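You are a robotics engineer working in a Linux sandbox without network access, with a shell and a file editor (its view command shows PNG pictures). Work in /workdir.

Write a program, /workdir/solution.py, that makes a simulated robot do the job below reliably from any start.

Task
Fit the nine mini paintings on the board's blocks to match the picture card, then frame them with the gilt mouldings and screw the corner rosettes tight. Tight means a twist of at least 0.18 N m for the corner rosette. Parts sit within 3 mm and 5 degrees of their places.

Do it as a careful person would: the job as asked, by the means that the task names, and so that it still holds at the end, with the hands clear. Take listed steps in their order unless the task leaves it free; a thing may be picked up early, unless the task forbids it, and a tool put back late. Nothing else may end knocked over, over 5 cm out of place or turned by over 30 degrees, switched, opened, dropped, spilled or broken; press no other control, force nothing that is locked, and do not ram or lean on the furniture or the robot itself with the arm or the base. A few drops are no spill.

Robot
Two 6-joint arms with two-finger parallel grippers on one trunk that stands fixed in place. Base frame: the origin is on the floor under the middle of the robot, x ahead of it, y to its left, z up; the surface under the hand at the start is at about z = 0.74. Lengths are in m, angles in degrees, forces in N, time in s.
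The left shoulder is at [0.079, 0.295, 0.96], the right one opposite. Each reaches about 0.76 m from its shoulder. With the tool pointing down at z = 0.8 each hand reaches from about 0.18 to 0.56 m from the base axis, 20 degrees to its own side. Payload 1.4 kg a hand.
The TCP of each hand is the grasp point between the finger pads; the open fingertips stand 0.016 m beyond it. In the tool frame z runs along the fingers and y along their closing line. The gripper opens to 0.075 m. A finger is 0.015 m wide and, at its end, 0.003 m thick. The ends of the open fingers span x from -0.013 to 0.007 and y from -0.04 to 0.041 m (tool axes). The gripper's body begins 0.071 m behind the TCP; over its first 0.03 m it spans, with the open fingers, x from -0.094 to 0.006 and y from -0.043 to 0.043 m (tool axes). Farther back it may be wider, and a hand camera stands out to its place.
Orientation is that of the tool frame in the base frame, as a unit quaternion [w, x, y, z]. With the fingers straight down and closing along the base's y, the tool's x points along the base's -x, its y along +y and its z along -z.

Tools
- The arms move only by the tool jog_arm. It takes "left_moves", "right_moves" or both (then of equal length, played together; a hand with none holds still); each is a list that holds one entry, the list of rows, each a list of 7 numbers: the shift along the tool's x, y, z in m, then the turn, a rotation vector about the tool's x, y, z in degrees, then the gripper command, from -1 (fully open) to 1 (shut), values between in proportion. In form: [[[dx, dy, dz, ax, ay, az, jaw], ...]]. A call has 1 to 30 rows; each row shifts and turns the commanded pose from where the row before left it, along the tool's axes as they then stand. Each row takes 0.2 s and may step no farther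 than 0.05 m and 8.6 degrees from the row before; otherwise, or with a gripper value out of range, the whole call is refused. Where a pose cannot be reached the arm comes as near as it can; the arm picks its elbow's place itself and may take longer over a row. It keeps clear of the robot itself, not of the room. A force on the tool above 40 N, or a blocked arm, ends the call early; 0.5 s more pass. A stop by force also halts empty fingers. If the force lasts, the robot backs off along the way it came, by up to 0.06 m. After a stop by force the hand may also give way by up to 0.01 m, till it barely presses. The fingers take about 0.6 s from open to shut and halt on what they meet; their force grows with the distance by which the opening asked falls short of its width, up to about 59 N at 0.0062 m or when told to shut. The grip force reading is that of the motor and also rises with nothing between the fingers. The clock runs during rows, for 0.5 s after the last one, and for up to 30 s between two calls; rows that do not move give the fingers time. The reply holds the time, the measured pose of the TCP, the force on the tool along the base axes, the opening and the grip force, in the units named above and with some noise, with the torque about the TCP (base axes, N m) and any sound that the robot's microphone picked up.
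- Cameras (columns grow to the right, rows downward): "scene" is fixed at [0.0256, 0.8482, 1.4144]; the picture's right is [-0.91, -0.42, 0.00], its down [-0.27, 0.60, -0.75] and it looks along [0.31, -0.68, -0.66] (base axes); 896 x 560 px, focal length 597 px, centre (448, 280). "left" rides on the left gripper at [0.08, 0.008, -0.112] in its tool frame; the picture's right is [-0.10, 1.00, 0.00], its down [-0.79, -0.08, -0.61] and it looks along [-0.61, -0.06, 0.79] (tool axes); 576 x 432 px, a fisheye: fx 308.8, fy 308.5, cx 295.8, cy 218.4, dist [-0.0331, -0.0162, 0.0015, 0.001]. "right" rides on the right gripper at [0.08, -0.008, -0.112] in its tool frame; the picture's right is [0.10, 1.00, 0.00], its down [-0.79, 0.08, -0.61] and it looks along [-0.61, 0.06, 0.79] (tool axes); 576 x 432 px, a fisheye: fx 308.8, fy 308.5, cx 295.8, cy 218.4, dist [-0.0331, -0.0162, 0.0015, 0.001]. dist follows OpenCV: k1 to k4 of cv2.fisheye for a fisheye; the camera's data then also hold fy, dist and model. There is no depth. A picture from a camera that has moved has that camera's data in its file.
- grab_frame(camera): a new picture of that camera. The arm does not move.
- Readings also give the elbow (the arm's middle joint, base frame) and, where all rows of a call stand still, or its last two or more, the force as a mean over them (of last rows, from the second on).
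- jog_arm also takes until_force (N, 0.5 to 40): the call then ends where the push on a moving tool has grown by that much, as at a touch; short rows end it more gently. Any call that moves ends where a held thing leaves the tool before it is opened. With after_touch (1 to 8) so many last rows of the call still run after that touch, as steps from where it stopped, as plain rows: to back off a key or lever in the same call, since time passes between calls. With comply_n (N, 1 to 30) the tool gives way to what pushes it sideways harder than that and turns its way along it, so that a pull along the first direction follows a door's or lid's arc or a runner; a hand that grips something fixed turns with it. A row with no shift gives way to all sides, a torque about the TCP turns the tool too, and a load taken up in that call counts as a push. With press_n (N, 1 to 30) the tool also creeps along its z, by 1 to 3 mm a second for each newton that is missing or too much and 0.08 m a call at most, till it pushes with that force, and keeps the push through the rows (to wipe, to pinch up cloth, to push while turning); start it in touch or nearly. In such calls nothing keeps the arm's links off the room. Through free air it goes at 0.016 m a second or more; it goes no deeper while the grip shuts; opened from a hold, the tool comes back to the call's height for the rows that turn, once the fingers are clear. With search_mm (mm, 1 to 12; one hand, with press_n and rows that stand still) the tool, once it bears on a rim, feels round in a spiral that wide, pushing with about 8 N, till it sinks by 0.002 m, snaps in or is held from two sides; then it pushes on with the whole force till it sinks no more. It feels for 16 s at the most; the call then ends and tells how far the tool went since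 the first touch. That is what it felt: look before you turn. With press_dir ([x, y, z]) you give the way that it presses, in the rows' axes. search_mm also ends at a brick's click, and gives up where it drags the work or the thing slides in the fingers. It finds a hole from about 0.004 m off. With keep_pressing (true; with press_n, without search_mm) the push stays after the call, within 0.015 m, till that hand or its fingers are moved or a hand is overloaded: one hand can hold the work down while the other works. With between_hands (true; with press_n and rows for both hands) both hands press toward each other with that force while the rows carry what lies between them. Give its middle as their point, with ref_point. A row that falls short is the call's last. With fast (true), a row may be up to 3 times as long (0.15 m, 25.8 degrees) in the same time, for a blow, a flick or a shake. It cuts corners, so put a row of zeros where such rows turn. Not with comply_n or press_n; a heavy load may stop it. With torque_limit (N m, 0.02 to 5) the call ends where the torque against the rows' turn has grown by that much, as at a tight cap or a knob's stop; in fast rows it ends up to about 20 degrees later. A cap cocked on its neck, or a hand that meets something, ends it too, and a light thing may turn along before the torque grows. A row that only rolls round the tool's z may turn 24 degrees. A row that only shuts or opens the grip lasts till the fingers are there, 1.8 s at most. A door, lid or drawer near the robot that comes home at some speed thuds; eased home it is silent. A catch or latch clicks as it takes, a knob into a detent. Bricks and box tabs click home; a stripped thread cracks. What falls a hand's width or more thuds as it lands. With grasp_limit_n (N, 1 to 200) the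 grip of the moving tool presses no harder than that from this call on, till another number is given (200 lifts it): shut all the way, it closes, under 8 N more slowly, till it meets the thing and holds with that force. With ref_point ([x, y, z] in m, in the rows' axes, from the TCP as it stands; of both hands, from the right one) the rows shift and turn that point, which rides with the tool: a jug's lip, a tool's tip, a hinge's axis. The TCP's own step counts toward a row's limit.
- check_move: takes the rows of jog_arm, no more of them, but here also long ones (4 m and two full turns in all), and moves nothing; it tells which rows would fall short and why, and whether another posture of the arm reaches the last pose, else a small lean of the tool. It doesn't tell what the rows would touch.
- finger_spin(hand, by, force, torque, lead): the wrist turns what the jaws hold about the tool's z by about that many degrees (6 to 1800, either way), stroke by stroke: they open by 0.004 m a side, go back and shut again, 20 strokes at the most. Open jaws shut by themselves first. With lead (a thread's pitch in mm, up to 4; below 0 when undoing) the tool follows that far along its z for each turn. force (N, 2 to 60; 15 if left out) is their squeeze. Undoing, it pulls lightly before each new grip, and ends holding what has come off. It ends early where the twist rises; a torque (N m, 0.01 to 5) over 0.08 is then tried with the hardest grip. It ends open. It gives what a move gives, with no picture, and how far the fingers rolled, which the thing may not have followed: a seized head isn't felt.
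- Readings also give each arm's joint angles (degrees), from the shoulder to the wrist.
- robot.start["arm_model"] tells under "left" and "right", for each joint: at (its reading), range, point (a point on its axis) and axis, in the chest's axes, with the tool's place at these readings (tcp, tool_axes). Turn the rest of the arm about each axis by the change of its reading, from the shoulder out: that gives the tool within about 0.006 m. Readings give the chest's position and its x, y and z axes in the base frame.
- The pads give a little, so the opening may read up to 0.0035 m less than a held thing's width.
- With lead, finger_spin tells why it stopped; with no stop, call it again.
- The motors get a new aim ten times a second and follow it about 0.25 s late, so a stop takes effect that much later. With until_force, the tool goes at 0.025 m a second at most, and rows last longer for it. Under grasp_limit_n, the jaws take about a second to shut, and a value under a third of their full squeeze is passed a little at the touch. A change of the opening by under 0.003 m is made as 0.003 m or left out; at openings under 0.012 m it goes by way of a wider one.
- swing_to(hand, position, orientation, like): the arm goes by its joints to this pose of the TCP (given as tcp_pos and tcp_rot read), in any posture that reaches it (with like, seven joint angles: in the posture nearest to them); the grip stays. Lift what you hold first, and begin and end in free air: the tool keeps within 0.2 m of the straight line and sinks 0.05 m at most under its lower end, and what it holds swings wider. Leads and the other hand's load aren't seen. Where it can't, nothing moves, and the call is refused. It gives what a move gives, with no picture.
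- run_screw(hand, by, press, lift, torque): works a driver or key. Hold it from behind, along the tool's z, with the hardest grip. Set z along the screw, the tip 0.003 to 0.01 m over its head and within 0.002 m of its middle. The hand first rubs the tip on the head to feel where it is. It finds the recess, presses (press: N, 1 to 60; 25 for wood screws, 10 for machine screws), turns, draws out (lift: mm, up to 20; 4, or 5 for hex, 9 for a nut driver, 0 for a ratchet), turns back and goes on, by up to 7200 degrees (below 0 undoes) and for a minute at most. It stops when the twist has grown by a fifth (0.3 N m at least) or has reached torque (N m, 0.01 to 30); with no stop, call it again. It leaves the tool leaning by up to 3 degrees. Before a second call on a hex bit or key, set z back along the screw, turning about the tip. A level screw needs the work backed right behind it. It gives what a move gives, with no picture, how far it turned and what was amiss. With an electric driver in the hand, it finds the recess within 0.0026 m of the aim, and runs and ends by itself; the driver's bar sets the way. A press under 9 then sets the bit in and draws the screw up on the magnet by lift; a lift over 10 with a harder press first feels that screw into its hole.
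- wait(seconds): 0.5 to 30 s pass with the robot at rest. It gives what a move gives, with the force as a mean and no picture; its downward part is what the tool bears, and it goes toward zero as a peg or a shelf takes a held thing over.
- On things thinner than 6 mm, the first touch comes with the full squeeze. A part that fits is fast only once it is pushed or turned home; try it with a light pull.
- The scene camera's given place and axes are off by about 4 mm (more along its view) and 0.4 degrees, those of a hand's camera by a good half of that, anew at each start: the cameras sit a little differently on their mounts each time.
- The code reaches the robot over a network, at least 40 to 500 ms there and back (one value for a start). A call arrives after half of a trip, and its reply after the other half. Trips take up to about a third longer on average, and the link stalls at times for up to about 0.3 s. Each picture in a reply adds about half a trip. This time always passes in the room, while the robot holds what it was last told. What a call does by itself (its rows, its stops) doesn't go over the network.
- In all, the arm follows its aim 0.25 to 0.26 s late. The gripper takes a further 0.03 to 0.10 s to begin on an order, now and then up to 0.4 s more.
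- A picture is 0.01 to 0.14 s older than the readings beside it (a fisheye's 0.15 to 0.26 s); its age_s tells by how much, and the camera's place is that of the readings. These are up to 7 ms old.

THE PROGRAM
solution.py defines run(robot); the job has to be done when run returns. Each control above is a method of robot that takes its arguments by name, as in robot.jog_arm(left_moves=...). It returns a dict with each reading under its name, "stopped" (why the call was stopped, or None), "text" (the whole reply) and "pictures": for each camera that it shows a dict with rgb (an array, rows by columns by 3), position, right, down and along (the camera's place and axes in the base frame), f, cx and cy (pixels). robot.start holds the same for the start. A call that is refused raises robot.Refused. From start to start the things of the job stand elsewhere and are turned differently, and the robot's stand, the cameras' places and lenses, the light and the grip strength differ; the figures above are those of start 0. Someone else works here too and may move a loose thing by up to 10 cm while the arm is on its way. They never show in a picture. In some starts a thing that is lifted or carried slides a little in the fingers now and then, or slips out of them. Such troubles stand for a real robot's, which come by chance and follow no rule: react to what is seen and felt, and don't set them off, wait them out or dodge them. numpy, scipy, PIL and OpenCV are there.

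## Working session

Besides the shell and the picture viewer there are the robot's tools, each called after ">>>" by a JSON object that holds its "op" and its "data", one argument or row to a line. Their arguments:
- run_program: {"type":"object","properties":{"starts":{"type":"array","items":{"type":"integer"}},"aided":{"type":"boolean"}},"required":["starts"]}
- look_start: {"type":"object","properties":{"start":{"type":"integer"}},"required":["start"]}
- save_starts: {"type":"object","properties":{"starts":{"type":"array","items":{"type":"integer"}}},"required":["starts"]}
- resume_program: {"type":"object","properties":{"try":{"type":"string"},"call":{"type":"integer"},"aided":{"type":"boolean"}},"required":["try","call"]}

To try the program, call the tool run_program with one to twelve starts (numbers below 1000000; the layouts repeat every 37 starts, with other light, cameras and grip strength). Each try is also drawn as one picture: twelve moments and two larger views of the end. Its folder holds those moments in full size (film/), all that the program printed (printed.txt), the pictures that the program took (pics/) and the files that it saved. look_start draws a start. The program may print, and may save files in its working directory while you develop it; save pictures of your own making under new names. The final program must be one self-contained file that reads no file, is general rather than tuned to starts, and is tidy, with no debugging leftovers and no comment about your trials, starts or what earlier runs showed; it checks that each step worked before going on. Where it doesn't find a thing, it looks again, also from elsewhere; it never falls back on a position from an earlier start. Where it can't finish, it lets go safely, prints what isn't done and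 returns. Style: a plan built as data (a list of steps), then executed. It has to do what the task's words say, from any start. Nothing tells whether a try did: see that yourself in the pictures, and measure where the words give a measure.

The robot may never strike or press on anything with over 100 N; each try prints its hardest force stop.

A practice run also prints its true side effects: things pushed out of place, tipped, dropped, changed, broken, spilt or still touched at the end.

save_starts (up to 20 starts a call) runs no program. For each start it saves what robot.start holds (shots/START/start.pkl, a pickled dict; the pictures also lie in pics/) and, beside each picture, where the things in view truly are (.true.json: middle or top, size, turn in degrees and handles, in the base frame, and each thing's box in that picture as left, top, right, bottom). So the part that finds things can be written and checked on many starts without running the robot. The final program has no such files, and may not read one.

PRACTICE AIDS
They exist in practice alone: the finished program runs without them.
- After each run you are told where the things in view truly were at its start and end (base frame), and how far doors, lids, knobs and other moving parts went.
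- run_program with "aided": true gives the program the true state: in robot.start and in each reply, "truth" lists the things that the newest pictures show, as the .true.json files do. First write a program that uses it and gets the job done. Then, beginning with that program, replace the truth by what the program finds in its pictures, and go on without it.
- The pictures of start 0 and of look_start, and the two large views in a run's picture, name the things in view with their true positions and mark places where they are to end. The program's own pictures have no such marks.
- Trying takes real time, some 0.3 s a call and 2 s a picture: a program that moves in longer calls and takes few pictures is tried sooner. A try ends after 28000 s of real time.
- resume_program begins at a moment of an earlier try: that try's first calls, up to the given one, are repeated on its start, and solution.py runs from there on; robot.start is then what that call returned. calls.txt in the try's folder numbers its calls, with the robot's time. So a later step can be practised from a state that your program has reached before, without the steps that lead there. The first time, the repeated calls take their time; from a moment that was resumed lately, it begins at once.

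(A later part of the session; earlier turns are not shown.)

```bash
cd /workdir; cat src/f_scene.py
```

```text
# ---------------------------------------------------------------------------------------- scene

GRAIN = 2 * MM
GRID_X, GRID_Y = np.meshgrid(np.arange(550) * GRAIN, np.arange(-450, 451) * GRAIN)


@dataclass(eq=False)
class Part:
    """A part, its pose while it lies at a known spot, and where it was last known to be.
    Once it is fitted, its place is the pose in the board's frame where it belongs."""
    kind: Kind
    shape: list
    pose: np.ndarray = None
    last_known: np.ndarray = None
    place: np.ndarray = None
    checked: bool = False
    tight: bool = False

    @property
    def hull(self):
        return apply(self.pose, self.shape[0].hull)

    @property
    def looks(self):
        return self.shape if self.place is None else {MOULDING: LAID_MOULDING, ROSETTE: SET_ROSETTE}.get(self.kind, self.shape)

    @cached_property
    def pattern(self):
        return Pattern(self.shape, 2 * MM if self.kind is ROSETTE else 2.5 * MM, 3)

    def lose(self, near=None):
        self.last_known, self.pose, self.place = self.pose if near is None else near, None, None
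        self.checked = self.tight = False


def cells_of(points):
    """The columns and rows of the scene's maps at which points lie."""
    cells = np.round(points[..., :2] / GRAIN).astype(np.int32) + np.int32([0, len(GRID_X) // 2])
    return np.clip(cells, 0, np.int32(GRID_X.shape[::-1]) - 1)


def at(chart, points):
    cells = cells_of(points)
    return chart[cells[..., 1], cells[..., 0]]


def blank():
    return np.zeros(GRID_X.shape, np.float32)


def paint(chart, points, value):
    return cv2.fillConvexPoly(chart, cv2.convexHull(cells_of(points)), float(value))


def widened(chart, by):
    size = 2 * round(by / GRAIN) + 1
    return cv2.dilate(chart, cv2.getStructuringElement(cv2.MORPH_ELLIPSE, (size, size)))


def search_card(view):
    """The rough pose of the framed picture on the card."""
    pattern = Pattern(CARD, 4 * MM, 3)
    planes = [upright(x, 0, TABLE, yaw * DEG - QUARTER) @ CARD_STAND for x in np.arange(0.5, 0.9, 0.025) for yaw in (-9, 0, 9)]
    return max((search(view, [pattern], plane, (0.45, 0.02), [0])[0] for plane in planes), key=lambda match: match[0])[2]


def sight_card(view, guess):
    """The pose of the framed picture on the card near a guess, or None."""
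    found = fit(view, CARD, guess, (6 * MM, 12 * MM, 4 * DEG, 2 * DEG))
    found = fit(view, CARD, found.pose, (3 * MM, 8 * MM, 2 * DEG, 1 * DEG))
    return found.pose if found.count > 200 and found.support > 0.8 else None


def read_artworks(views, card):
    """The card's nine artworks, each from the nearest view that shows it whole."""
    sightings, arts = [(view, sight_card(view, card)) for view in views], []
    for row, column in CELLS:
        tiles = [(view, pose @ shift(-column * TILE_PITCH, row * TILE_PITCH)) for view, pose in sightings if pose is not None]
        tiles.sort(key=lambda tile: norm(place_of(tile[0].camera) - place_of(tile[1])))
        faces = [view.flatten(tile, TILE_HALF, TILE_HALF / 20) for view, tile in tiles]
        arts += [rgb for rgb, usable in faces if usable.mean() > 0.98][:1]
    return arts


def shows_gem(view, pose):
    """Whether a rosette's red middle is seen."""
    gem, rim = (sample(view.rgb, view.pixels(apply(pose, np.c_[disc(radius, 12), [height] * 12]))[None])[0] + 8
                for radius, height in ((2.5 * MM, 0.012), (0.011, 0.0095)))
    return np.median(gem[:, 0] / gem[:, 1]) > 1.4 * np.median(rim[:, 0] / rim[:, 1])


class Scene:
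    """What is known of the table: where the card, the board and the parts are."""

    def __init__(self):
        self.board = self.board_home = None
        self.paintings, self.parts = [], []
        self.off_table = blank()
        self.card_relief = np.float32(np.clip((GRID_X - 0.54) * np.tan(60 * DEG), 0, 0.29))  # until the card is found

    def loose(self, kind=None):
        return [part for part in self.parts if part.place is None and kind in (None, part.kind)]

    def strays(self):
        """The loose parts that lie on the board."""
        return [part for part in self.loose() if part.pose is not None and self.over_board(part.pose)]

    def fitted(self, kind=None):
        return [part for part in self.parts if part.place is not None and kind in (None, part.kind)]

    def is_complete(self):
        return not self.loose() and all(part.tight for part in self.fitted(ROSETTE))

    def rosettes_on(self, moulding):
        return [part for part in self.fitted(ROSETTE) if miss(part.place, moulding.place)[0] < 0.15]

    def clamped_ends(self, moulding):
        tight = [place_of(part.place) for part in self.fitted(ROSETTE) if part.tight]
        return np.array([any(norm(end - place) < 0.05 for place in tight) for end in apply(moulding.place, MOULDING_ENDS)])

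    def place_near(self, part):
        """The free place that a loose part has all but reached, or None."""
        places = {MOULDING: MOULDING_PLACES, ROSETTE: ROSETTE_PLACES}.get(part.kind) or [PAINTING_PLACES[self.paintings.index(part)]]
        for place in places:
            aside, above, angle = miss(part.pose, self.board @ place)
            if not self.part_at(place) and aside < 8 * MM and above < 5 * MM and (part.kind is ROSETTE or angle < 6 * DEG):
                return place
        return None

    def doubt_all(self):
        for part in self.parts:
            part.checked = False

    def part_at(self, place):
        return next((part for part in self.parts if part.place is place), None)

    def set_card(self, card):
        foot = levelled(card @ shift(0, -0.154))
        across, behind, _ = np.moveaxis(apply(inv(foot), np.dstack([GRID_X, GRID_Y, 0 * GRID_X])), -1, 0)
        self.card_relief = np.float32(np.clip((behind + 0.008) * np.tan(60 * DEG), 0, 0.29) * (abs(across - 0.06) < 0.23))

    def set_board(self, board):
        """Takes in a new pose of the board; what lies on it has gone along."""
        for part in self.parts:
            if part.pose is not None and self.over_board(part.pose):
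                part.pose = board @ inv(self.board) @ part.pose
        self.board = board

    def over_board(self, pose):
        return bool(BOARD[0].covers(place_of(inv(self.board) @ pose)[:2], 5 * MM))

    def set_table(self, views):
        """Finds the table's top: the patch around the board that has the colour next to the board."""
        blueness, count = blank(), blank()
        for view in views:
            pixels = view.pixels(np.dstack([GRID_X, GRID_Y, TABLE + 0 * GRID_X]))
            eye = place_of(view.camera)
            weight = sample(view.clear, pixels) * (np.hypot(GRID_X - eye[0], GRID_Y - eye[1]) < 0.6)
            blueness += weight * (np.log(sample(view.rgb, pixels) + 8) @ np.float32([-1, 0, 1]))
            count += weight
        blueness /= count + 1e-6
        board = paint(blank(), apply(self.board, BOARD[0].hull), 1)
        usual = np.median(blueness[(widened(board, 0.06) > widened(board, 0.02)) & (count > 0)])
        blue = cv2.morphologyEx(np.uint8((blueness > usual - 0.18) & (count > 0)), cv2.MORPH_OPEN, np.ones((9, 9)))
        _, patches = cv2.connectedComponents(blue | np.uint8(widened(board, 0.03)))
        top = np.argwhere((patches == at(patches, place_of(self.board))) & (blue > 0))[:, ::-1]
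        self.off_table = cv2.fillConvexPoly(blank() + 1, cv2.convexHull(top.astype(np.int32)), 0)

    def relief(self, without=None):
        """A map of how high things stand over the table."""
        bodies = [] if self.board is None else [apply(self.board, prism.hull) for prism in BOARD + STUDS]
        bodies += [part.hull for part in self.parts if part is not without and part.pose is not None]
        heights = blank()
        for points in sorted(bodies, key=lambda points: points[:, 2].max()):
            paint(heights, points, points[:, 2].max() - TABLE)
        return np.maximum(heights, self.card_relief)

    def unhidden(self, view, without=None, beside_board=False):
        """The usable pixels of a view, less those that the other loose parts, the hand's load and perhaps the board cover."""
        hulls = [part.hull for part in self.loose() if part is not without and part.pose is not None]
        if view.arm.held not in (None, without):
            hulls.append(apply(view.hand @ view.arm.load, view.arm.held.shape[0].hull))
        if beside_board:
            hulls += [apply(self.board, BOARD[0].hull), *(part.hull for part in self.fitted(MOULDING))]
        return view.without(hulls)

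    def shape_of(self, parts):
        """Some fitted parts as one shape, in the board's frame."""
        return [prism.moved(levelled(inv(self.board) @ part.pose)) for part in parts for prism in part.looks]

    def sight_board(self, view, spread=3 * MM, guess=None):
        """Measures the board anew in a view; loose mouldings guide the fit only roughly. Returns whether that worked."""
        guess = self.board if guess is None else guess
        guess, clear = upright(*place_of(guess)[:2], TABLE, yaw_of(guess)), self.unhidden(view)
        shape, height, lean = BOARD + self.shape_of(self.fitted()), 2 * MM, 0.4 * DEG
        firm = shape
        if self.fitted(MOULDING):
            firm, height, lean = self.shape_of(self.fitted(PAINTING)), 0.4 * MM, 0.12 * DEG
        found = fit(view, shape, guess, (spread, height, lean, spread * 5), clear)
        found = fit(view, firm, found.pose, (1.2 * MM, height, lean, 0.4 * DEG), clear)
        good = found.count >= 60 and found.support > 0.6
        if good:
            self.set_board(found.pose)
        return good

    def search_board(self, view):
        """Searches a view for the board around its last place. Returns whether it was found."""
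        pattern = Pattern(BOARD + self.shape_of(self.fitted()), 3 * MM, 4)
        score, _, pose = search(view, [pattern], self.board @ shift(z=BLOCK_TOP), (0.14, 0.14), np.arange(-40, 41, 4) * DEG)[0]
        return score > 0.25 and self.sight_board(view, 5 * MM, pose @ shift(z=-BLOCK_TOP))

    def sight(self, view, part, guess, spread=5 * MM, height=1.5 * MM, lean=0.3 * DEG):
        """Measures a part near a guess. Returns its fit if the picture bears it out, else None."""
        clear = self.unhidden(view, part, not self.over_board(guess))
        twist = 1e-4 if part.kind is ROSETTE else spread / norm(part.shape[0].outline[0])
        rough = fit(view, part.shape, guess, (spread, height, lean, twist), clear).pose
        found = max((fit(view, part.shape, rough @ shift(along), (1.5 * MM, height, lean, min(twist, 1 * DEG)), clear)
                     for along in ((0, -6 * MM, 6 * MM) if part.kind is MOULDING else (0,))), key=lambda found: found.count)
        if found.count < 30 or found.support < 0.65 or part.kind is ROSETTE and not shows_gem(view, found.pose):
            return None
        return found

    def sits(self, view, part):
        """Whether a view shows a fitted painting on its block, or a rosette far enough down its stud."""
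        place = self.board @ part.place
        if part.kind is PAINTING:
            found = self.sight(view, part, place, 2 * MM, 2 * MM, 1.5 * DEG)
            good = found and self.recognise(view, found) is part and np.less(miss(found.pose, place), (2.2 * MM, 2.5 * MM, 3 * DEG)).all()
        else:
            spread = np.diag([1 * MM, 1 * MM, 4 * MM, 1e-3, 1e-3, 1e-3])
            found = fit_within(view, GEM, place @ shift(z=-5 * MM), spread, view.clear)
            aside, above, _ = miss(found.pose, place)
            good = found.support > 0.65 and shows_gem(view, found.pose) and aside < 2.5 * MM and above < (SEATED + 3 * MM if part.tight else 0)
        if good:
            part.pose = found.pose
        return bool(good)

    def gaps(self, view, part):
        """How far outward of its place each end of a laid moulding lies, or None. It goes by
        the paintings and by the edge that the moulding turns away from the camera."""
        clear = view.without([rosette.hull for rosette in self.fitted(ROSETTE)])
        board = fit(view, self.shape_of(self.fitted(PAINTING)), self.board, (1.5 * MM, 1.5 * MM, 0.3 * DEG, 0.5 * DEG), clear).pose
        place = board @ part.place
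        edge = INNER_EDGE if place_of(inv(place) @ view.camera)[Y] > 0 else OUTER_EDGE
        found = fit(view, edge, place, (3 * MM, 1e-5, 1e-5, 1.2 * DEG), clear)
        if found.count < 35 or found.support < 0.7:
            return None
        part.pose = self.board @ inv(board) @ found.pose
        return apply(inv(place) @ found.pose, MOULDING_ENDS)[:, Y]

    def recognise(self, view, found):
        """Which painting a fit shows, or None. It turns the fit upright."""
        scores = likeness(view, found.pose, [painting.shape[0].colour for painting in self.paintings])
        index, quarters = np.unravel_index(scores.argmax(), scores.shape)
        found.pose = found.pose @ turn(Z, quarters * QUARTER)
        return self.paintings[index] if scores.max() > 0.6 else None

    def identify(self, view, part, guess, height, lean):
        """Like sight, but it also makes sure which painting it is, and which way round a part lies."""
        turns = {PAINTING: range(0, 90, 15), MOULDING: (0, 180), ROSETTE: (0,)}[part.kind]
        fits = [self.sight(view, part, guess @ turn(Z, angle * DEG), 4 * MM, height, lean) for angle in turns]
        found = max(filter(None, fits), key=lambda found: found.count, default=None)
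        if found and part.kind is PAINTING:
            return found if self.recognise(view, found) is part else None
        if found and part.kind is MOULDING:
            ends = apply(found.pose, [(x, y, 0.006) for x in (-0.115, 0.115) for y in (-0.008, 0.008)])
            return found if view.shows(ends).reshape(2, 2).all(1).any() else None
        return found

    def search_parts(self, views, parts, anyhow=False):
        """Searches views for parts that lie flat on the table, or anyhow on top of something."""
        level, height, lean = (TABLE + 0.015, 8 * MM, 8 * DEG) if anyhow else (TABLE, 1.5 * MM, 0.3 * DEG)
        for kind, least in product((PAINTING, MOULDING, ROSETTE), (0.55, 0.3)):
            for view in views:
                wanted = [part for part in parts if part.kind is kind and part.pose is None]
                models = wanted if kind is PAINTING else wanted[:1]
                middle = place_of(view.camera) - 0.5 * (view.camera[2, 3] - TABLE) * view.hand[:3, 2] / view.hand[2, 2]
                matches = search(view, [model.pattern for model in models], shift(*middle[:2], level + 0.01), (0.26, 0.26),
                                 np.multiply(kind.yaws, DEG), 1 if kind is PAINTING else 6, self.unhidden(view)) if models else []
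                for score, index, pose in matches:
                    part = wanted[index] if kind is PAINTING else next((part for part in wanted if part.pose is None), None)
                    if part and score > least and not self.taken(pose, kind) and (anyhow or not self.over_board(pose)):
                        found = self.identify(view, part, pose @ shift(z=-0.01), height, lean)
                        if found and not self.taken(found.pose, kind):
                            part.pose = found.pose
                            self.refine(views, part, height, lean)

    def review(self, view):
        """Measures the board and the loose parts that should be in plain sight, and searches for those that are gone."""
        if view.shows(place_of(self.board)[None]).all() and view.steepness(self.board) > 0.5:
            self.sight_board(view, 6 * MM)
        for part in self.loose():
            if part.pose is not None and view.shows(part.hull).all() and view.steepness(part.pose) > 0.5:
                found = self.sight(view, part, part.pose, 4 * MM, 2 * MM, 1 * DEG)
                if found:
                    part.pose = found.pose
                else:
                    part.lose()
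        for anyhow in (False, True):
            self.search_parts([view], self.loose(), anyhow)

    def refine(self, views, part, height, lean):
        """Measures a part again in the view that shows it best."""
        def worth(view):
            return view.shows(part.hull).mean() ** 3 * view.steepness(part.pose) / norm(place_of(view.camera) - place_of(part.pose))
        found = self.identify(max(views, key=worth), part, part.pose, height, lean)
        if found:
            part.pose = found.pose

    def taken(self, pose, kind):
        """Whether the card, another loose part or a fitted part of this kind is at this spot."""
        return at(self.card_relief, place_of(pose)) > 0.02 or any(
            part.shape[0].covers(place_of(inv(part.pose) @ pose)[:2], 4 * MM)
            for part in self.parts if part.pose is not None and (part.place is None or part.kind is kind))
```

```bash
cd /workdir; cat src/g_room.py src/i_plan.py
```

```text
# --------------------------------------------------------------------------- grasps and ways

HOVER, CLOSE, WIDE, FINGER_END = 0.045, 4 * MM, 12 * MM, 0.025
HEADINGS = turn(Z, np.arange(0, 360, 15) * DEG)
FIRST_TURN, STROKE = 90 * DEG, 180 * DEG


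@dataclass
class Hop:
    """One carry of a part: by which arm and grasp, from where to where, and whether that is its goal."""
    effort: float
    part: Part
    arm: Arm
    grasp: np.ndarray
    source: np.ndarray
    target: np.ndarray
    final: bool


def raised(pose, height):
    return shift(z=max(0, height - pose[2, 3])) @ pose


class Room:
    """The free space over the table, as if one part were not there."""

    def __init__(self, scene, arms, without=None):
        self.scene, self.arms = scene, arms
        relief = scene.relief(without)
        self.charts = {margin: widened(relief, margin) for margin in (0, CLOSE, WIDE)}

    def meets(self, points, margin):
        """Whether each set of points comes within a margin of something on the table."""
        heights = at(self.charts[margin], points)
        return ((heights > 0) & (TABLE + heights + margin > points[..., 2])).any(-1)

    def hand_efforts(self, arm, hands, cloud, spare=2 * MM):
        """How awkward hand poses are: infinitely, where they are blocked or lack that much reach to spare."""
        efforts = np.full(hands.shape[:-2], np.inf)
        usable = arm.reaches(hands, spare) & arm.reaches(shift(z=HOVER) @ hands, spare - 4 * MM)
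        hands = hands[usable]
        points = apply(hands, cloud)
        strain = np.interp(arm.solve(hands)[1], (0, 0.012, 0.02, 0.03), (3, 1.6, 0.5, 0)) + 0.4 * ~arm.reaches(hands, 15 * MM)
        blocked = self.meets(points[:, cloud[:, 2] > FINGER_END], 0) | arm.meets_body(hands, cloud)
        efforts[usable] = np.where(blocked, np.inf, 4 * self.meets(points, 0) + 1.5 * self.meets(points, CLOSE) + strain)
        return efforts

    def efforts(self, kind, poses, fingers=True, spare=2 * MM):
        """The effort of each grasp, by each arm, on a part at each pose; the fingers' ends may be left out."""
        cloud = hand_cloud(kind.width + 4 * MM)
        cloud = cloud if fingers else cloud[cloud[:, 2] > FINGER_END]
        efforts = np.stack([self.hand_efforts(arm, poses[:, None] @ kind.grasps, cloud, spare) for arm in self.arms], 1)
        return efforts + ((kind.grips[2] - 10) / 50) ** 2

    def fitting(self, kind, board, place, stroke=STROKE, spare=8 * MM):
        """The poses in which a part fits a place on the board, and the efforts of putting it there.
        A rosette needs room for a stroke, which best begins with the camera facing the board."""
        _, offset, tilt = kind.grips
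        poses = board @ place @ (HEADINGS if kind is ROSETTE else turn(Z, np.zeros(1)))
        efforts = self.efforts(kind, poses, False, spare) + ((tilt - 10) / 25) ** 2
        if kind is ROSETTE:
            efforts = np.mean([np.roll(efforts, step, 0) for step in range(round(stroke / DEG / 15) + 1)], 0)
            efforts += 2.5 * np.maximum(HEADINGS[:, :2, X] @ unit(place_of(place)[:2]), 0)[:, None, None] ** 2
        suitable = (offset == kind.offsets[0]) & (abs(tilt) <= kind.most_tilt)
        return poses, np.where(suitable, efforts, np.inf)

    def spots(self, part, near, random, keep_clear=0):
        """Free spots on the table where a part can be laid down, and the efforts of doing so."""
        x, y, yaw = random.uniform((0.2, -0.6, 0), (0.65, 0.6, 2 * np.pi), (4000, 3)).T
        poses = upright(x, y, TABLE, yaw)
        taken = self.charts[WIDE] + widened(self.scene.off_table + keep_clear, WIDE) + (GRID_X < 0.19)
        poses = poses[~at(taken, apply(poses, part.shape[0].hull)).any(-1)][:500]
        return poses, self.efforts(part.kind, poses) + norm(place_of(poses) - place_of(near), axis=1)[:, None, None]

    def next_hop(self, part, goals, spots, noise):
        """The first carry on the easiest way to a goal, which may lead over spots and both arms."""
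        sources = levelled(part.pose) @ (HEADINGS if part.kind is ROSETTE else turn(Z, np.zeros(1)))
        taking = self.efforts(part.kind, sources)
        taking += noise(taking.shape)
        targets, laying = (np.concatenate(pair) for pair in zip(goals, spots))
        final = np.arange(len(targets)) < len(goals[0])
        onward = laying + np.where(final, 0, np.inf)[:, None, None]
        for _ in range(3):
            to_go = np.where(final, 0, 1.5 + (laying + onward.min(0)).min((1, 2)))
            onward = laying + to_go[:, None, None]
        totals = taking.min(0) + onward.min(0)
        arm, grasp = np.unravel_index(totals.argmin(), totals.shape)
        target = onward[:, arm, grasp].argmin()
        return Hop(totals.min(), part, self.arms[arm], part.kind.grasps[grasp], sources[taking[:, arm, grasp].argmin()],
                   targets[target], final[target])

    def way(self, arm, goal):
        """Joint angles along a free way to a hand pose."""
        cloud = hand_cloud(max(arm.gap, arm.opening))
        if arm.held:
            cloud = np.vstack([cloud, apply(arm.load, arm.held.shape[0].hull)])
        ways = [[goal]]
        for height in min(arm.hand[2, 3], goal[2, 3]) + np.array([0.03, 0.07, 0.12, 0.2, 0.28]):
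            ways += [[raised(arm.hand, height), *hub, raised(goal, height), goal]
                     for hub in ([], [stance(0.38, 0.25 * arm.side, height, 0, 10)])]
        troubles = []
        for waypoints in ways:
            joints = arm.route(waypoints, stride=0.02)
            hands = arm.hand_at(joints)
            points = apply(hands, cloud)
            cramped = ((joints < JOINT_LOW) | (joints > JOINT_HIGH)).any(1) | (joints[:, 2] < 28 * DEG)
            troubles.append((self.meets(points, WIDE) + 3 * cramped + 10 * (self.meets(points, 0) | arm.meets_body(hands, cloud))).sum())
            if not troubles[-1]:
                break
        path = np.vstack([arm.joints, arm.route(ways[np.argmin(troubles)])])
        return np.vstack([path[1:-1], path[-2] + np.outer((0.5, 0.8, 0.94, 1), path[-1] - path[-2])])

    def viewpoints(self, arm, target):
        """The free hand poses from which a place can be seen."""
        heading, tilt, height = np.array(list(product(range(-180, 180, 15), (-10, 5, 20, 35), (0.09, 0.14, 0.22)))).T
        hands = stance(*place_of(target)[:2], TABLE, heading, tilt) @ shift(0.02, 0, height)
        cloud = hand_cloud(FULLY_OPEN)
        return hands[arm.reaches(hands, 0.01) & ~self.meets(apply(hands, cloud), WIDE) & ~arm.meets_body(hands, cloud)]

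    def view_efforts(self, view, hands, part):
        """How poorly a fitted part and the paintings would show with a view's hand in these poses."""
        x, y, z = place_of(inv(part.pose) @ hands @ view.arm.mount()).T
        off = (x, abs(y) - 0.11, z - 0.22, 0.05 * (y < 0)) if part.kind is MOULDING else (np.hypot(x, y) - 0.1, z - 0.2)
        paintings = place_of(self.scene.board @ PAINTING_PLACES)
        overhead = (part.kind is MOULDING) & (abs(y) < 0.3 * z)
        return (10 * norm(off, axis=0) + 100 * overhead - 4 * view.shows(part.hull, hands).mean(1)
                - 1.5 * view.shows(paintings, hands).mean(1) + 0.15 * norm(view.arm.solve(hands)[0] - view.arm.joints, axis=1))

    def outlooks(self, arm, target, count):
        """Hand poses that show a place from postures as different as can be."""
        hands = self.viewpoints(arm, target)
        if not len(hands):
            return hands
        postures = arm.solve(hands)[0] * (1, 1, 0.6, 1, 2, 0.5)
        chosen = [postures[:, 5].argmax()]
        while len(chosen) < count:
            chosen.append(norm(postures[:, None] - postures[chosen], axis=2).min(1).argmax())
        return hands[sorted(chosen, key=lambda index: postures[index, 5])]

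    def framing_effort(self, board, spare):
        """The effort of fitting the frame with the board at this pose, with some reach to spare."""
        return sum(self.fitting(kind, board, place, spare=spare)[1].min()
                   for kind, places in ((ROSETTE, ROSETTE_PLACES), (MOULDING, MOULDING_PLACES)) for place in places)

    def working_pose(self):
        """The pose of the board in front of the robot at which the hands can best work on it."""
        boards = upright(*np.array(list(product(np.arange(0.35, 0.425, 0.01), (-0.02, 0, 0.02)))).T, TABLE, 0)
        efforts = [sum(self.framing_effort(shift(x) @ board, 0.02) for x in (-8 * MM, 8 * MM)) for board in boards]
        efforts += 3 * at(self.scene.off_table, apply(boards, BOARD[0].hull * 0.85)).mean(1)
        if np.isinf(efforts.min()):
            raise Setback("no place for the board is within reach")
        return boards[efforts.argmin()]
# ----------------------------------------------------------------------------------------- plan

MOST_FAILURES = 8


@dataclass(eq=False)
class Step:
    """A step of the plan. Steps of one stage may be taken in any order; a step that comes undone is taken again.
    The job ends when a vital step has failed too often."""
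    stage: int
    name: str
    action: object
    is_done: object
    vital: bool = True
    failures: int = 0


def make_plan(job):
    scene = job.scene

    def each(stage, name, places, action, is_done, vital=True):
        return [Step(stage, f"{name} {number}", partial(action, place), partial(is_done, place), vital)
                for number, place in enumerate(places, 1)]

    def check(place):
        job.check(scene.part_at(place))

    def has(quality):
        return lambda place: getattr(scene.part_at(place), quality, False)

    return [Step(0, "read the card and find the parts", job.survey, lambda: scene.parts),
            Step(1, "find lost parts", job.find_lost, lambda: all(part.pose is not None for part in scene.parts)),
            Step(2, "clear the board", job.clear_board, lambda: not scene.strays()),
            Step(3, "bring the board within reach", job.pull_board, job.board_suits),
            *each(4, "fit painting", PAINTING_PLACES, job.fit_painting, scene.part_at),
            *each(5, "lay moulding", MOULDING_PLACES, job.lay_moulding, scene.part_at),
            *each(6, "start rosette", ROSETTE_PLACES, job.start_rosette, scene.part_at),
            *each(7, "check moulding", MOULDING_PLACES, check, has("checked"), vital=False),
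            *each(8, "tighten rosette", ROSETTE_PLACES, job.tighten, has("tight")),
            Step(9, "slide the board back", job.return_board, job.board_is_back, vital=False),
            *each(10, "check painting", PAINTING_PLACES, check, has("checked"), vital=False),
            *each(10, "check rosette", ROSETTE_PLACES, check, has("checked"), vital=False)]


def next_step(plan):
    """Of the earliest stage's steps that are still to do, the one that has failed least; or None."""
    for _, steps in groupby(plan, key=lambda step: step.stage):
        waiting = [step for step in steps if (step.vital or step.failures < MOST_FAILURES / 2) and not step.is_done()]
        if waiting:
            return min(waiting, key=lambda step: step.failures)
    return None


def attempt(job, name, action):
    """Returns whether an action went through."""
    try:
        action()
        return True
    except (Setback, job.robot.Refused) as setback:
        print(f"{name}: {setback}")
        return False


def execute(job, plan):
    while (step := next_step(plan)) and step.failures < MOST_FAILURES:
        job.doubt = 0.5 * step.failures
        if not attempt(job, step.name, step.action) and not any(attempt(job, "recover", job.recover) for _ in range(5)):
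            break
        step.failures += not step.is_done()


def run(robot):
    job = Job(robot)
    plan = make_plan(job)
    execute(job, plan)
    for arm in job.arms:
        attempt(job, "clear the hands", partial(job.park, arm))
    undone = [step.name for step in plan if not (job.scene.parts and step.is_done())]
    print("Not done: " + "; ".join(undone) if undone else "Done.")
```

```bash
cd /workdir; sed -n 1,300p src/h_job.py
```

```text
# ------------------------------------------------------------------------------------------ job

# Hand poses of the left arm (x, y, z, heading, tilt); the right arm mirrors them.
SURVEY = [(0.42, 0.50, 0.98, 90, 0), (0.44, 0.32, 0.98, 90, 0), (0.42, 0.40, 0.98, 0, 25), (0.30, 0.40, 0.98, 0, 0),
          (0.44, 0.28, 0.98, -90, 0), (0.40, 0.10, 0.98, 0, 20), (0.36, 0.10, 1.0, 0, 45), (0.48, 0.12, 0.98, 0, 45)]
PARKED = (0.2, 0.47, 0.98, 45, 0)
MOST_TOUCHES, MOST_STROKES = 18, 18
SEEN_OFF = shift(0.9 * MM)  # a held rosette looks this much farther from the camera than its hole is
LOWEST_GRIP = 0.0315  # of the fingertips on a rosette, in the board's frame: any lower, they sweep the mouldings out
LIGHT_PULL = 3  # N
TWIST_RISE, TIGHT = 0.15, 0.38  # N m; TIGHT leaves room for the error of the reading


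def mirrored(arm, x, y, z, heading, tilt):
    return stance(x, y * arm.side, z, heading * arm.side, tilt)


class Job:
    """The robot's skills for this job."""

    def __init__(self, robot):
        self.robot, self.scene = robot, Scene()
        self.arms = [Arm(robot, "left"), Arm(robot, "right")]
        self.first_views = [View(arm, robot.start["pictures"][arm.name]) for arm in self.arms]
        self.random, self.doubt = np.random.default_rng(0), 0.0

    def room(self, without=None):
        return Room(self.scene, self.arms, without)

    def choose(self, efforts, otherwise):
        """The index of the least effort; the more often a step has failed, the more chance has a say."""
        if not np.isfinite(efforts).any():
            raise Setback(otherwise)
        return np.unravel_index((efforts + self.doubt * self.random.random(np.shape(efforts))).argmin(), np.shape(efforts))

    # ---- moving and looking

    def park(self, arm):
        if norm(place_of(arm.hand) - place_of(mirrored(arm, *PARKED))) > 0.04:
            arm.follow(self.room().way(arm, mirrored(arm, *PARKED)))

    def travel(self, arm, goal):
        self.park(self.arms[arm is self.arms[0]])
        arm.follow(self.room().way(arm, goal), rest=2)

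    def look(self, arm):
        if arm.joints[2] < STEADY_ELBOW + 20 * DEG:
            arm.pause(1)
        picture = self.robot.grab_frame(camera=arm.name)["pictures"][arm.name]
        arm.read_camera(picture)
        return View(arm, picture)

    def look_from(self, arm, hand):
        self.travel(arm, hand)
        return self.look(arm)

    def look_at(self, part):
        """Looks at a fitted part from where it shows well, and measures the board."""
        room, choices, efforts = self.room(), [], []
        for view in self.first_views:
            hands = room.viewpoints(view.arm, part.pose)
            if len(hands):
                choices += [(view.arm, hand) for hand in hands]
                efforts += list(room.view_efforts(view, hands, part))
        arm, hand = choices[self.choose(efforts, "there is nowhere to look from")[0]]
        arm.opening = FULLY_OPEN
        view = self.look_from(arm, hand)
        self.see_board(view)
        return view

    def nearest_arm(self, pose):
        return self.arms[int(pose[1, 3] < 0)]

    def get_to_know(self, arm):
        """Looks over an arm's side of the table and calibrates the arm. Returns its views and the board's pose."""
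        arm.opening = FULLY_OPEN
        views = [self.look_from(arm, mirrored(arm, *pose)) for pose in SURVEY]
        arm.fingertips = find_fingertips(views)
        board, sightings = search_bare_board(views)
        board, _ = calibrate(arm, sightings, board)
        board_views = [self.look_from(arm, hand) for hand in self.room().outlooks(arm, board, 7)]
        for _ in range(2):
            board, agreeing = recalibrate(arm, views + board_views, board)
        if agreeing < 7:
            raise Setback(f"the views of the {arm.name} hand do not agree")
        return views, board

    def survey(self):
        """Calibrates the arms, reads the card and finds the parts."""
        scene = self.scene
        views, boards = zip(*(self.get_to_know(arm) for arm in self.arms))
        scene.board = boards[1]
        if miss(*boards)[0] < 0.025:
            scene.board = boards[0] @ motion(step_of(inv(boards[0]) @ boards[1]) / 2)
            for arm, board in zip(self.arms, boards):
                arm.frame = scene.board @ inv(board) @ arm.frame
        scene.board_home = scene.board
        self.read_card([view for some in views for view in some[-2:]][::-1])
        views = views[0] + views[1]
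        scene.set_table(views)
        scene.parts = scene.paintings + [Part(kind, shape) for kind, shape in [(MOULDING, MOULDING_SHAPE), (ROSETTE, ROSETTE_SHAPE)] * 4]
        scene.search_parts(views, scene.parts)

    def read_card(self, views):
        card = next((card for card in (sight_card(view, search_card(view)) for view in views) if card is not None), None)
        if card is None:
            raise Setback("the card is not in sight")
        self.scene.set_card(card)
        arm = self.nearest_arm(card)
        for aside in (0, 0.07, -0.07):
            if len(read_artworks(views, card)) < len(CELLS):
                views.append(self.look_from(arm, stance(min(card[0, 3] - 0.2, 0.5), card[1, 3] + aside, 1.03, 0, 45)))
        arts = read_artworks(views, card)
        if len(arts) < len(CELLS):
            raise Setback("the card's picture is not seen whole")
        self.scene.paintings = [Part(PAINTING, painting_shape(art)) for art in arts]

    def find(self, part):
        """Looks for a part around where it was last, and then all over the table."""
        tour = [(arm, mirrored(arm, *pose)) for arm in self.arms[::1 if part.kind is PAINTING else -1] for pose in SURVEY]
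        for near in (self.scene.board, part.last_known):
            if near is not None:
                arm = self.nearest_arm(near)
                tour = [(arm, hand) for hand in self.room().outlooks(arm, near, 3)] + tour
        for arm, hand in tour:
            arm.opening = FULLY_OPEN
            self.scene.review(self.look_from(arm, hand))
            if part.pose is not None:
                return
        raise Setback(f"a {part.kind.name} is not to be found")

    def see_board(self, view, within=np.inf):
        """Measures the board in a view; it has to lie within some distance of where it was."""
        before = self.scene.board
        if not (self.scene.sight_board(view) or self.scene.search_board(view)):
            raise Setback("the board is not where it was")
        if miss(self.scene.board, before)[0] > within:
            raise Setback("the board has been moved")

    # ---- carrying

    def lower(self, arm, hand, within):
        """Lowers the hand gently to a pose. Returns whether it came near enough in height."""
        for extra in (0, 3 * MM):
            arm.go(shift(z=-extra) @ hand, stride=5 * MM, rest=2, free=False)
            if miss(arm.hand, hand)[1] < within:
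                return True
        return False

    def grasp(self, arm, hand, width, locate):
        """Goes down into a grasp and shuts the hand; on the way, locate(view) tells the grasp's pose anew."""
        arm.opening = width + 0.014
        hand = locate(self.look_from(arm, shift(z=HOVER) @ hand))
        arm.go(shift(z=0.02) @ hand, stride=0.015)
        arm.settle(shift(z=0.02) @ hand, 1.5 * MM)
        hand = locate(self.look(arm))
        arm.settle(shift(z=0.02) @ hand, 1.5 * MM)
        if not self.lower(arm, hand, 4 * MM):
            raise Setback("the fingers met something")
        arm.settle(hand, 1.2 * MM)
        arm.grip(0)
        if abs(arm.gap - width + 1 * MM) > 2.5 * MM:
            raise Setback("the fingers did not close on the part")

    def see_part(self, view, part):
        """Measures a loose part anew, and searches the view for it if it has been moved."""
        guess = part.pose
        flat = guess[2, 3] < TABLE + 6 * MM and lean_of(guess) < 3 * DEG
        found = self.scene.sight(view, part, levelled(guess) if flat else guess, 7 * MM, 3 * MM, (1 if flat else 3) * DEG)
        if found:
            part.pose = levelled(found.pose) if flat else found.pose
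        else:
            part.lose()
            self.scene.review(view)
        if part.pose is not None and part.kind is ROSETTE:
            part.pose = part.pose @ turn(Z, yaw_of(guess) - yaw_of(part.pose))
        if part.pose is None or miss(part.pose, guess)[0] > 0.02 or miss(part.pose, guess)[2] > 12 * DEG:
            raise Setback(f"the {part.kind.name} is not where it was")

    def take(self, hop):
        arm, part, width = hop.arm, hop.part, hop.part.kind.width

        def locate(view):
            self.see_part(view, part)
            hand, room = part.pose @ hop.grasp, self.room(part)
            if not arm.reaches(hand, -3 * MM):
                raise Setback(f"the {part.kind.name} lies out of this grasp's reach")
            arm.opening = width + next((play for play in (0.014, 0.009)
                                        if not room.meets(apply(hand, hand_cloud(width + play + 2 * MM)), 0)), 0.006)
            return hand

        part.pose = part.pose @ turn(Z, yaw_of(hop.source) - yaw_of(part.pose))
        self.grasp(arm, hop.source @ hop.grasp, width, locate)
        arm.held, arm.load = part, inv(arm.hand) @ part.pose
        part.lose()
        arm.go(shift(z=HOVER) @ arm.hand, stride=0.015, rest=2)
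        self.see_load(self.look(arm))

    def see_load(self, view):
        """Measures how the part sits in the hand. Returns whether the picture shows that."""
        arm, part = view.arm, view.arm.held
        if arm.gap < part.kind.width - 5 * MM:
            raise Setback(f"the {part.kind.name} has slipped from the fingers")
        if part.kind is ROSETTE and self.scene.over_board(view.hand):
            found = fit_held(view, GEM, arm.load, 1.5 * MM, 1e-5, 1e-4)
        else:
            found = fit_held(view, part.shape, arm.load, 1.5 * MM, 1 * MM, (1 if part.kind is MOULDING else 3) * DEG)
            if found.support < 0.85:
                moved = fit_held(view, part.shape, arm.load, 6 * MM, 3.5 * MM, 12 * DEG)
                moved = fit_held(view, part.shape, inv(view.hand) @ moved.pose, 1.5 * MM, 1 * MM, 3 * DEG)
                found = moved if moved.support > max(0.85, found.support + 0.1) else found
        seen = found.support > (0.8 if part.kind is MOULDING else 0.65)
        if seen:
            arm.load = inv(view.hand) @ found.pose
        return seen

    def let_go(self, arm, aside=np.eye(4)):
        """Opens the fingers a little and lifts the hand off the part, with some shift aside."""
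        part = arm.held
        part.pose, arm.held = arm.hand @ arm.load, None
        arm.go(arm.hand, free=False)
        arm.grip(part.kind.width + 7 * MM)
        arm.go(aside @ shift(z=0.015) @ arm.hand, stride=5 * MM, rest=0, free=False)
        arm.go(shift(z=HOVER - 0.01) @ arm.hand, stride=0.015, rest=2)

    def lay_down(self, arm, spot):
        self.see_load(self.look_from(arm, shift(z=HOVER) @ spot @ inv(arm.load)))
        hand = spot @ inv(arm.load)
        arm.go(shift(z=0.015) @ hand, stride=0.015)
        if not self.lower(arm, shift(z=-2 * MM) @ hand, 7 * MM):
            raise Setback("the spot on the table is not free")
        self.let_go(arm)

    def fetch(self, parts, goals_in):
        """Takes the part that is easiest to bring to a goal, changing grasp or hand on the table if need be.
        Returns the last hop, with the part in hand."""
        for _ in range(5):
            if all(part.pose is None for part in parts):
                self.find(parts[0])
            hops = []
            for part in parts:
                if part.pose is not None:
                    room = self.room(part)
                    hops.append(room.next_hop(part, goals_in(room), room.spots(part, part.pose, self.random),
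                                              lambda shape: self.doubt * self.random.random(shape)))
            hop = min(hops, key=lambda hop: hop.effort)
            if np.isinf(hop.effort):
                raise Setback(f"no grasp leads the {hop.part.kind.name} to its place")
            self.take(hop)
            if hop.final:
                return hop
            self.lay_down(hop.arm, hop.target)
        raise Setback("the part does not get nearer to its place")

    def withdraw(self, arm):
        """Lifts a hand into free air, or, where the robot's body is in the way, up and away from that."""
        try:
            arm.go(raised(arm.hand, TABLE + 0.07), stride=0.015, free=False)
        except Setback:
            arm.go(shift(0.05, 0, 0.04) @ arm.hand, stride=0.1, free=False)
        arm.reset_aim()

    def recover(self):
        """Brings the hands into free air and empties them."""
        for arm in self.arms:
            arm.pause(0.5)
            if arm.held and arm.gap < arm.held.kind.width - 5 * MM:
                arm.held.lose(arm.hand @ arm.load)
                arm.held = None
            if arm.held and arm.held.kind is ROSETTE and self.scene.over_board(arm.hand) and self.is_fast(arm):
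                self.let_go(arm)
            if not arm.held and arm.opening < arm.gap - 2 * MM:
                arm.grip(arm.gap + 6 * MM)
            self.withdraw(arm)
            if arm.held:
                self.see_load(self.look(arm))
                spots, _ = self.room().spots(arm.held, arm.hand, self.random)
                hands = spots @ inv(arm.load)
                efforts = self.room().hand_efforts(arm, hands, hand_cloud(arm.gap + 6 * MM))
                efforts += norm(arm.solve(hands)[0] - arm.joints, axis=1) / 2
                if np.isinf(efforts.min()):
                    raise Setback(f"there is no spot for the {arm.held.kind.name}")
                self.lay_down(arm, spots[efforts.argmin()])

    def find_lost(self):
        self.find(next(part for part in self.scene.loose() if part.pose is None))

    def put_aside(self, part, keep_clear=0):
        near = part.pose
        hop = self.fetch([part], lambda room: room.spots(part, near, self.random, keep_clear))
        self.lay_down(hop.arm, hop.target)

    def clear_board(self):
        """Takes a stray part off the board, unless it proves to sit in its place."""
        part = self.scene.strays()[0]
        part.place = self.scene.place_near(part)
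        if part.place is None or not self.is_home(part):
            part.place = None
            self.put_aside(part)
```

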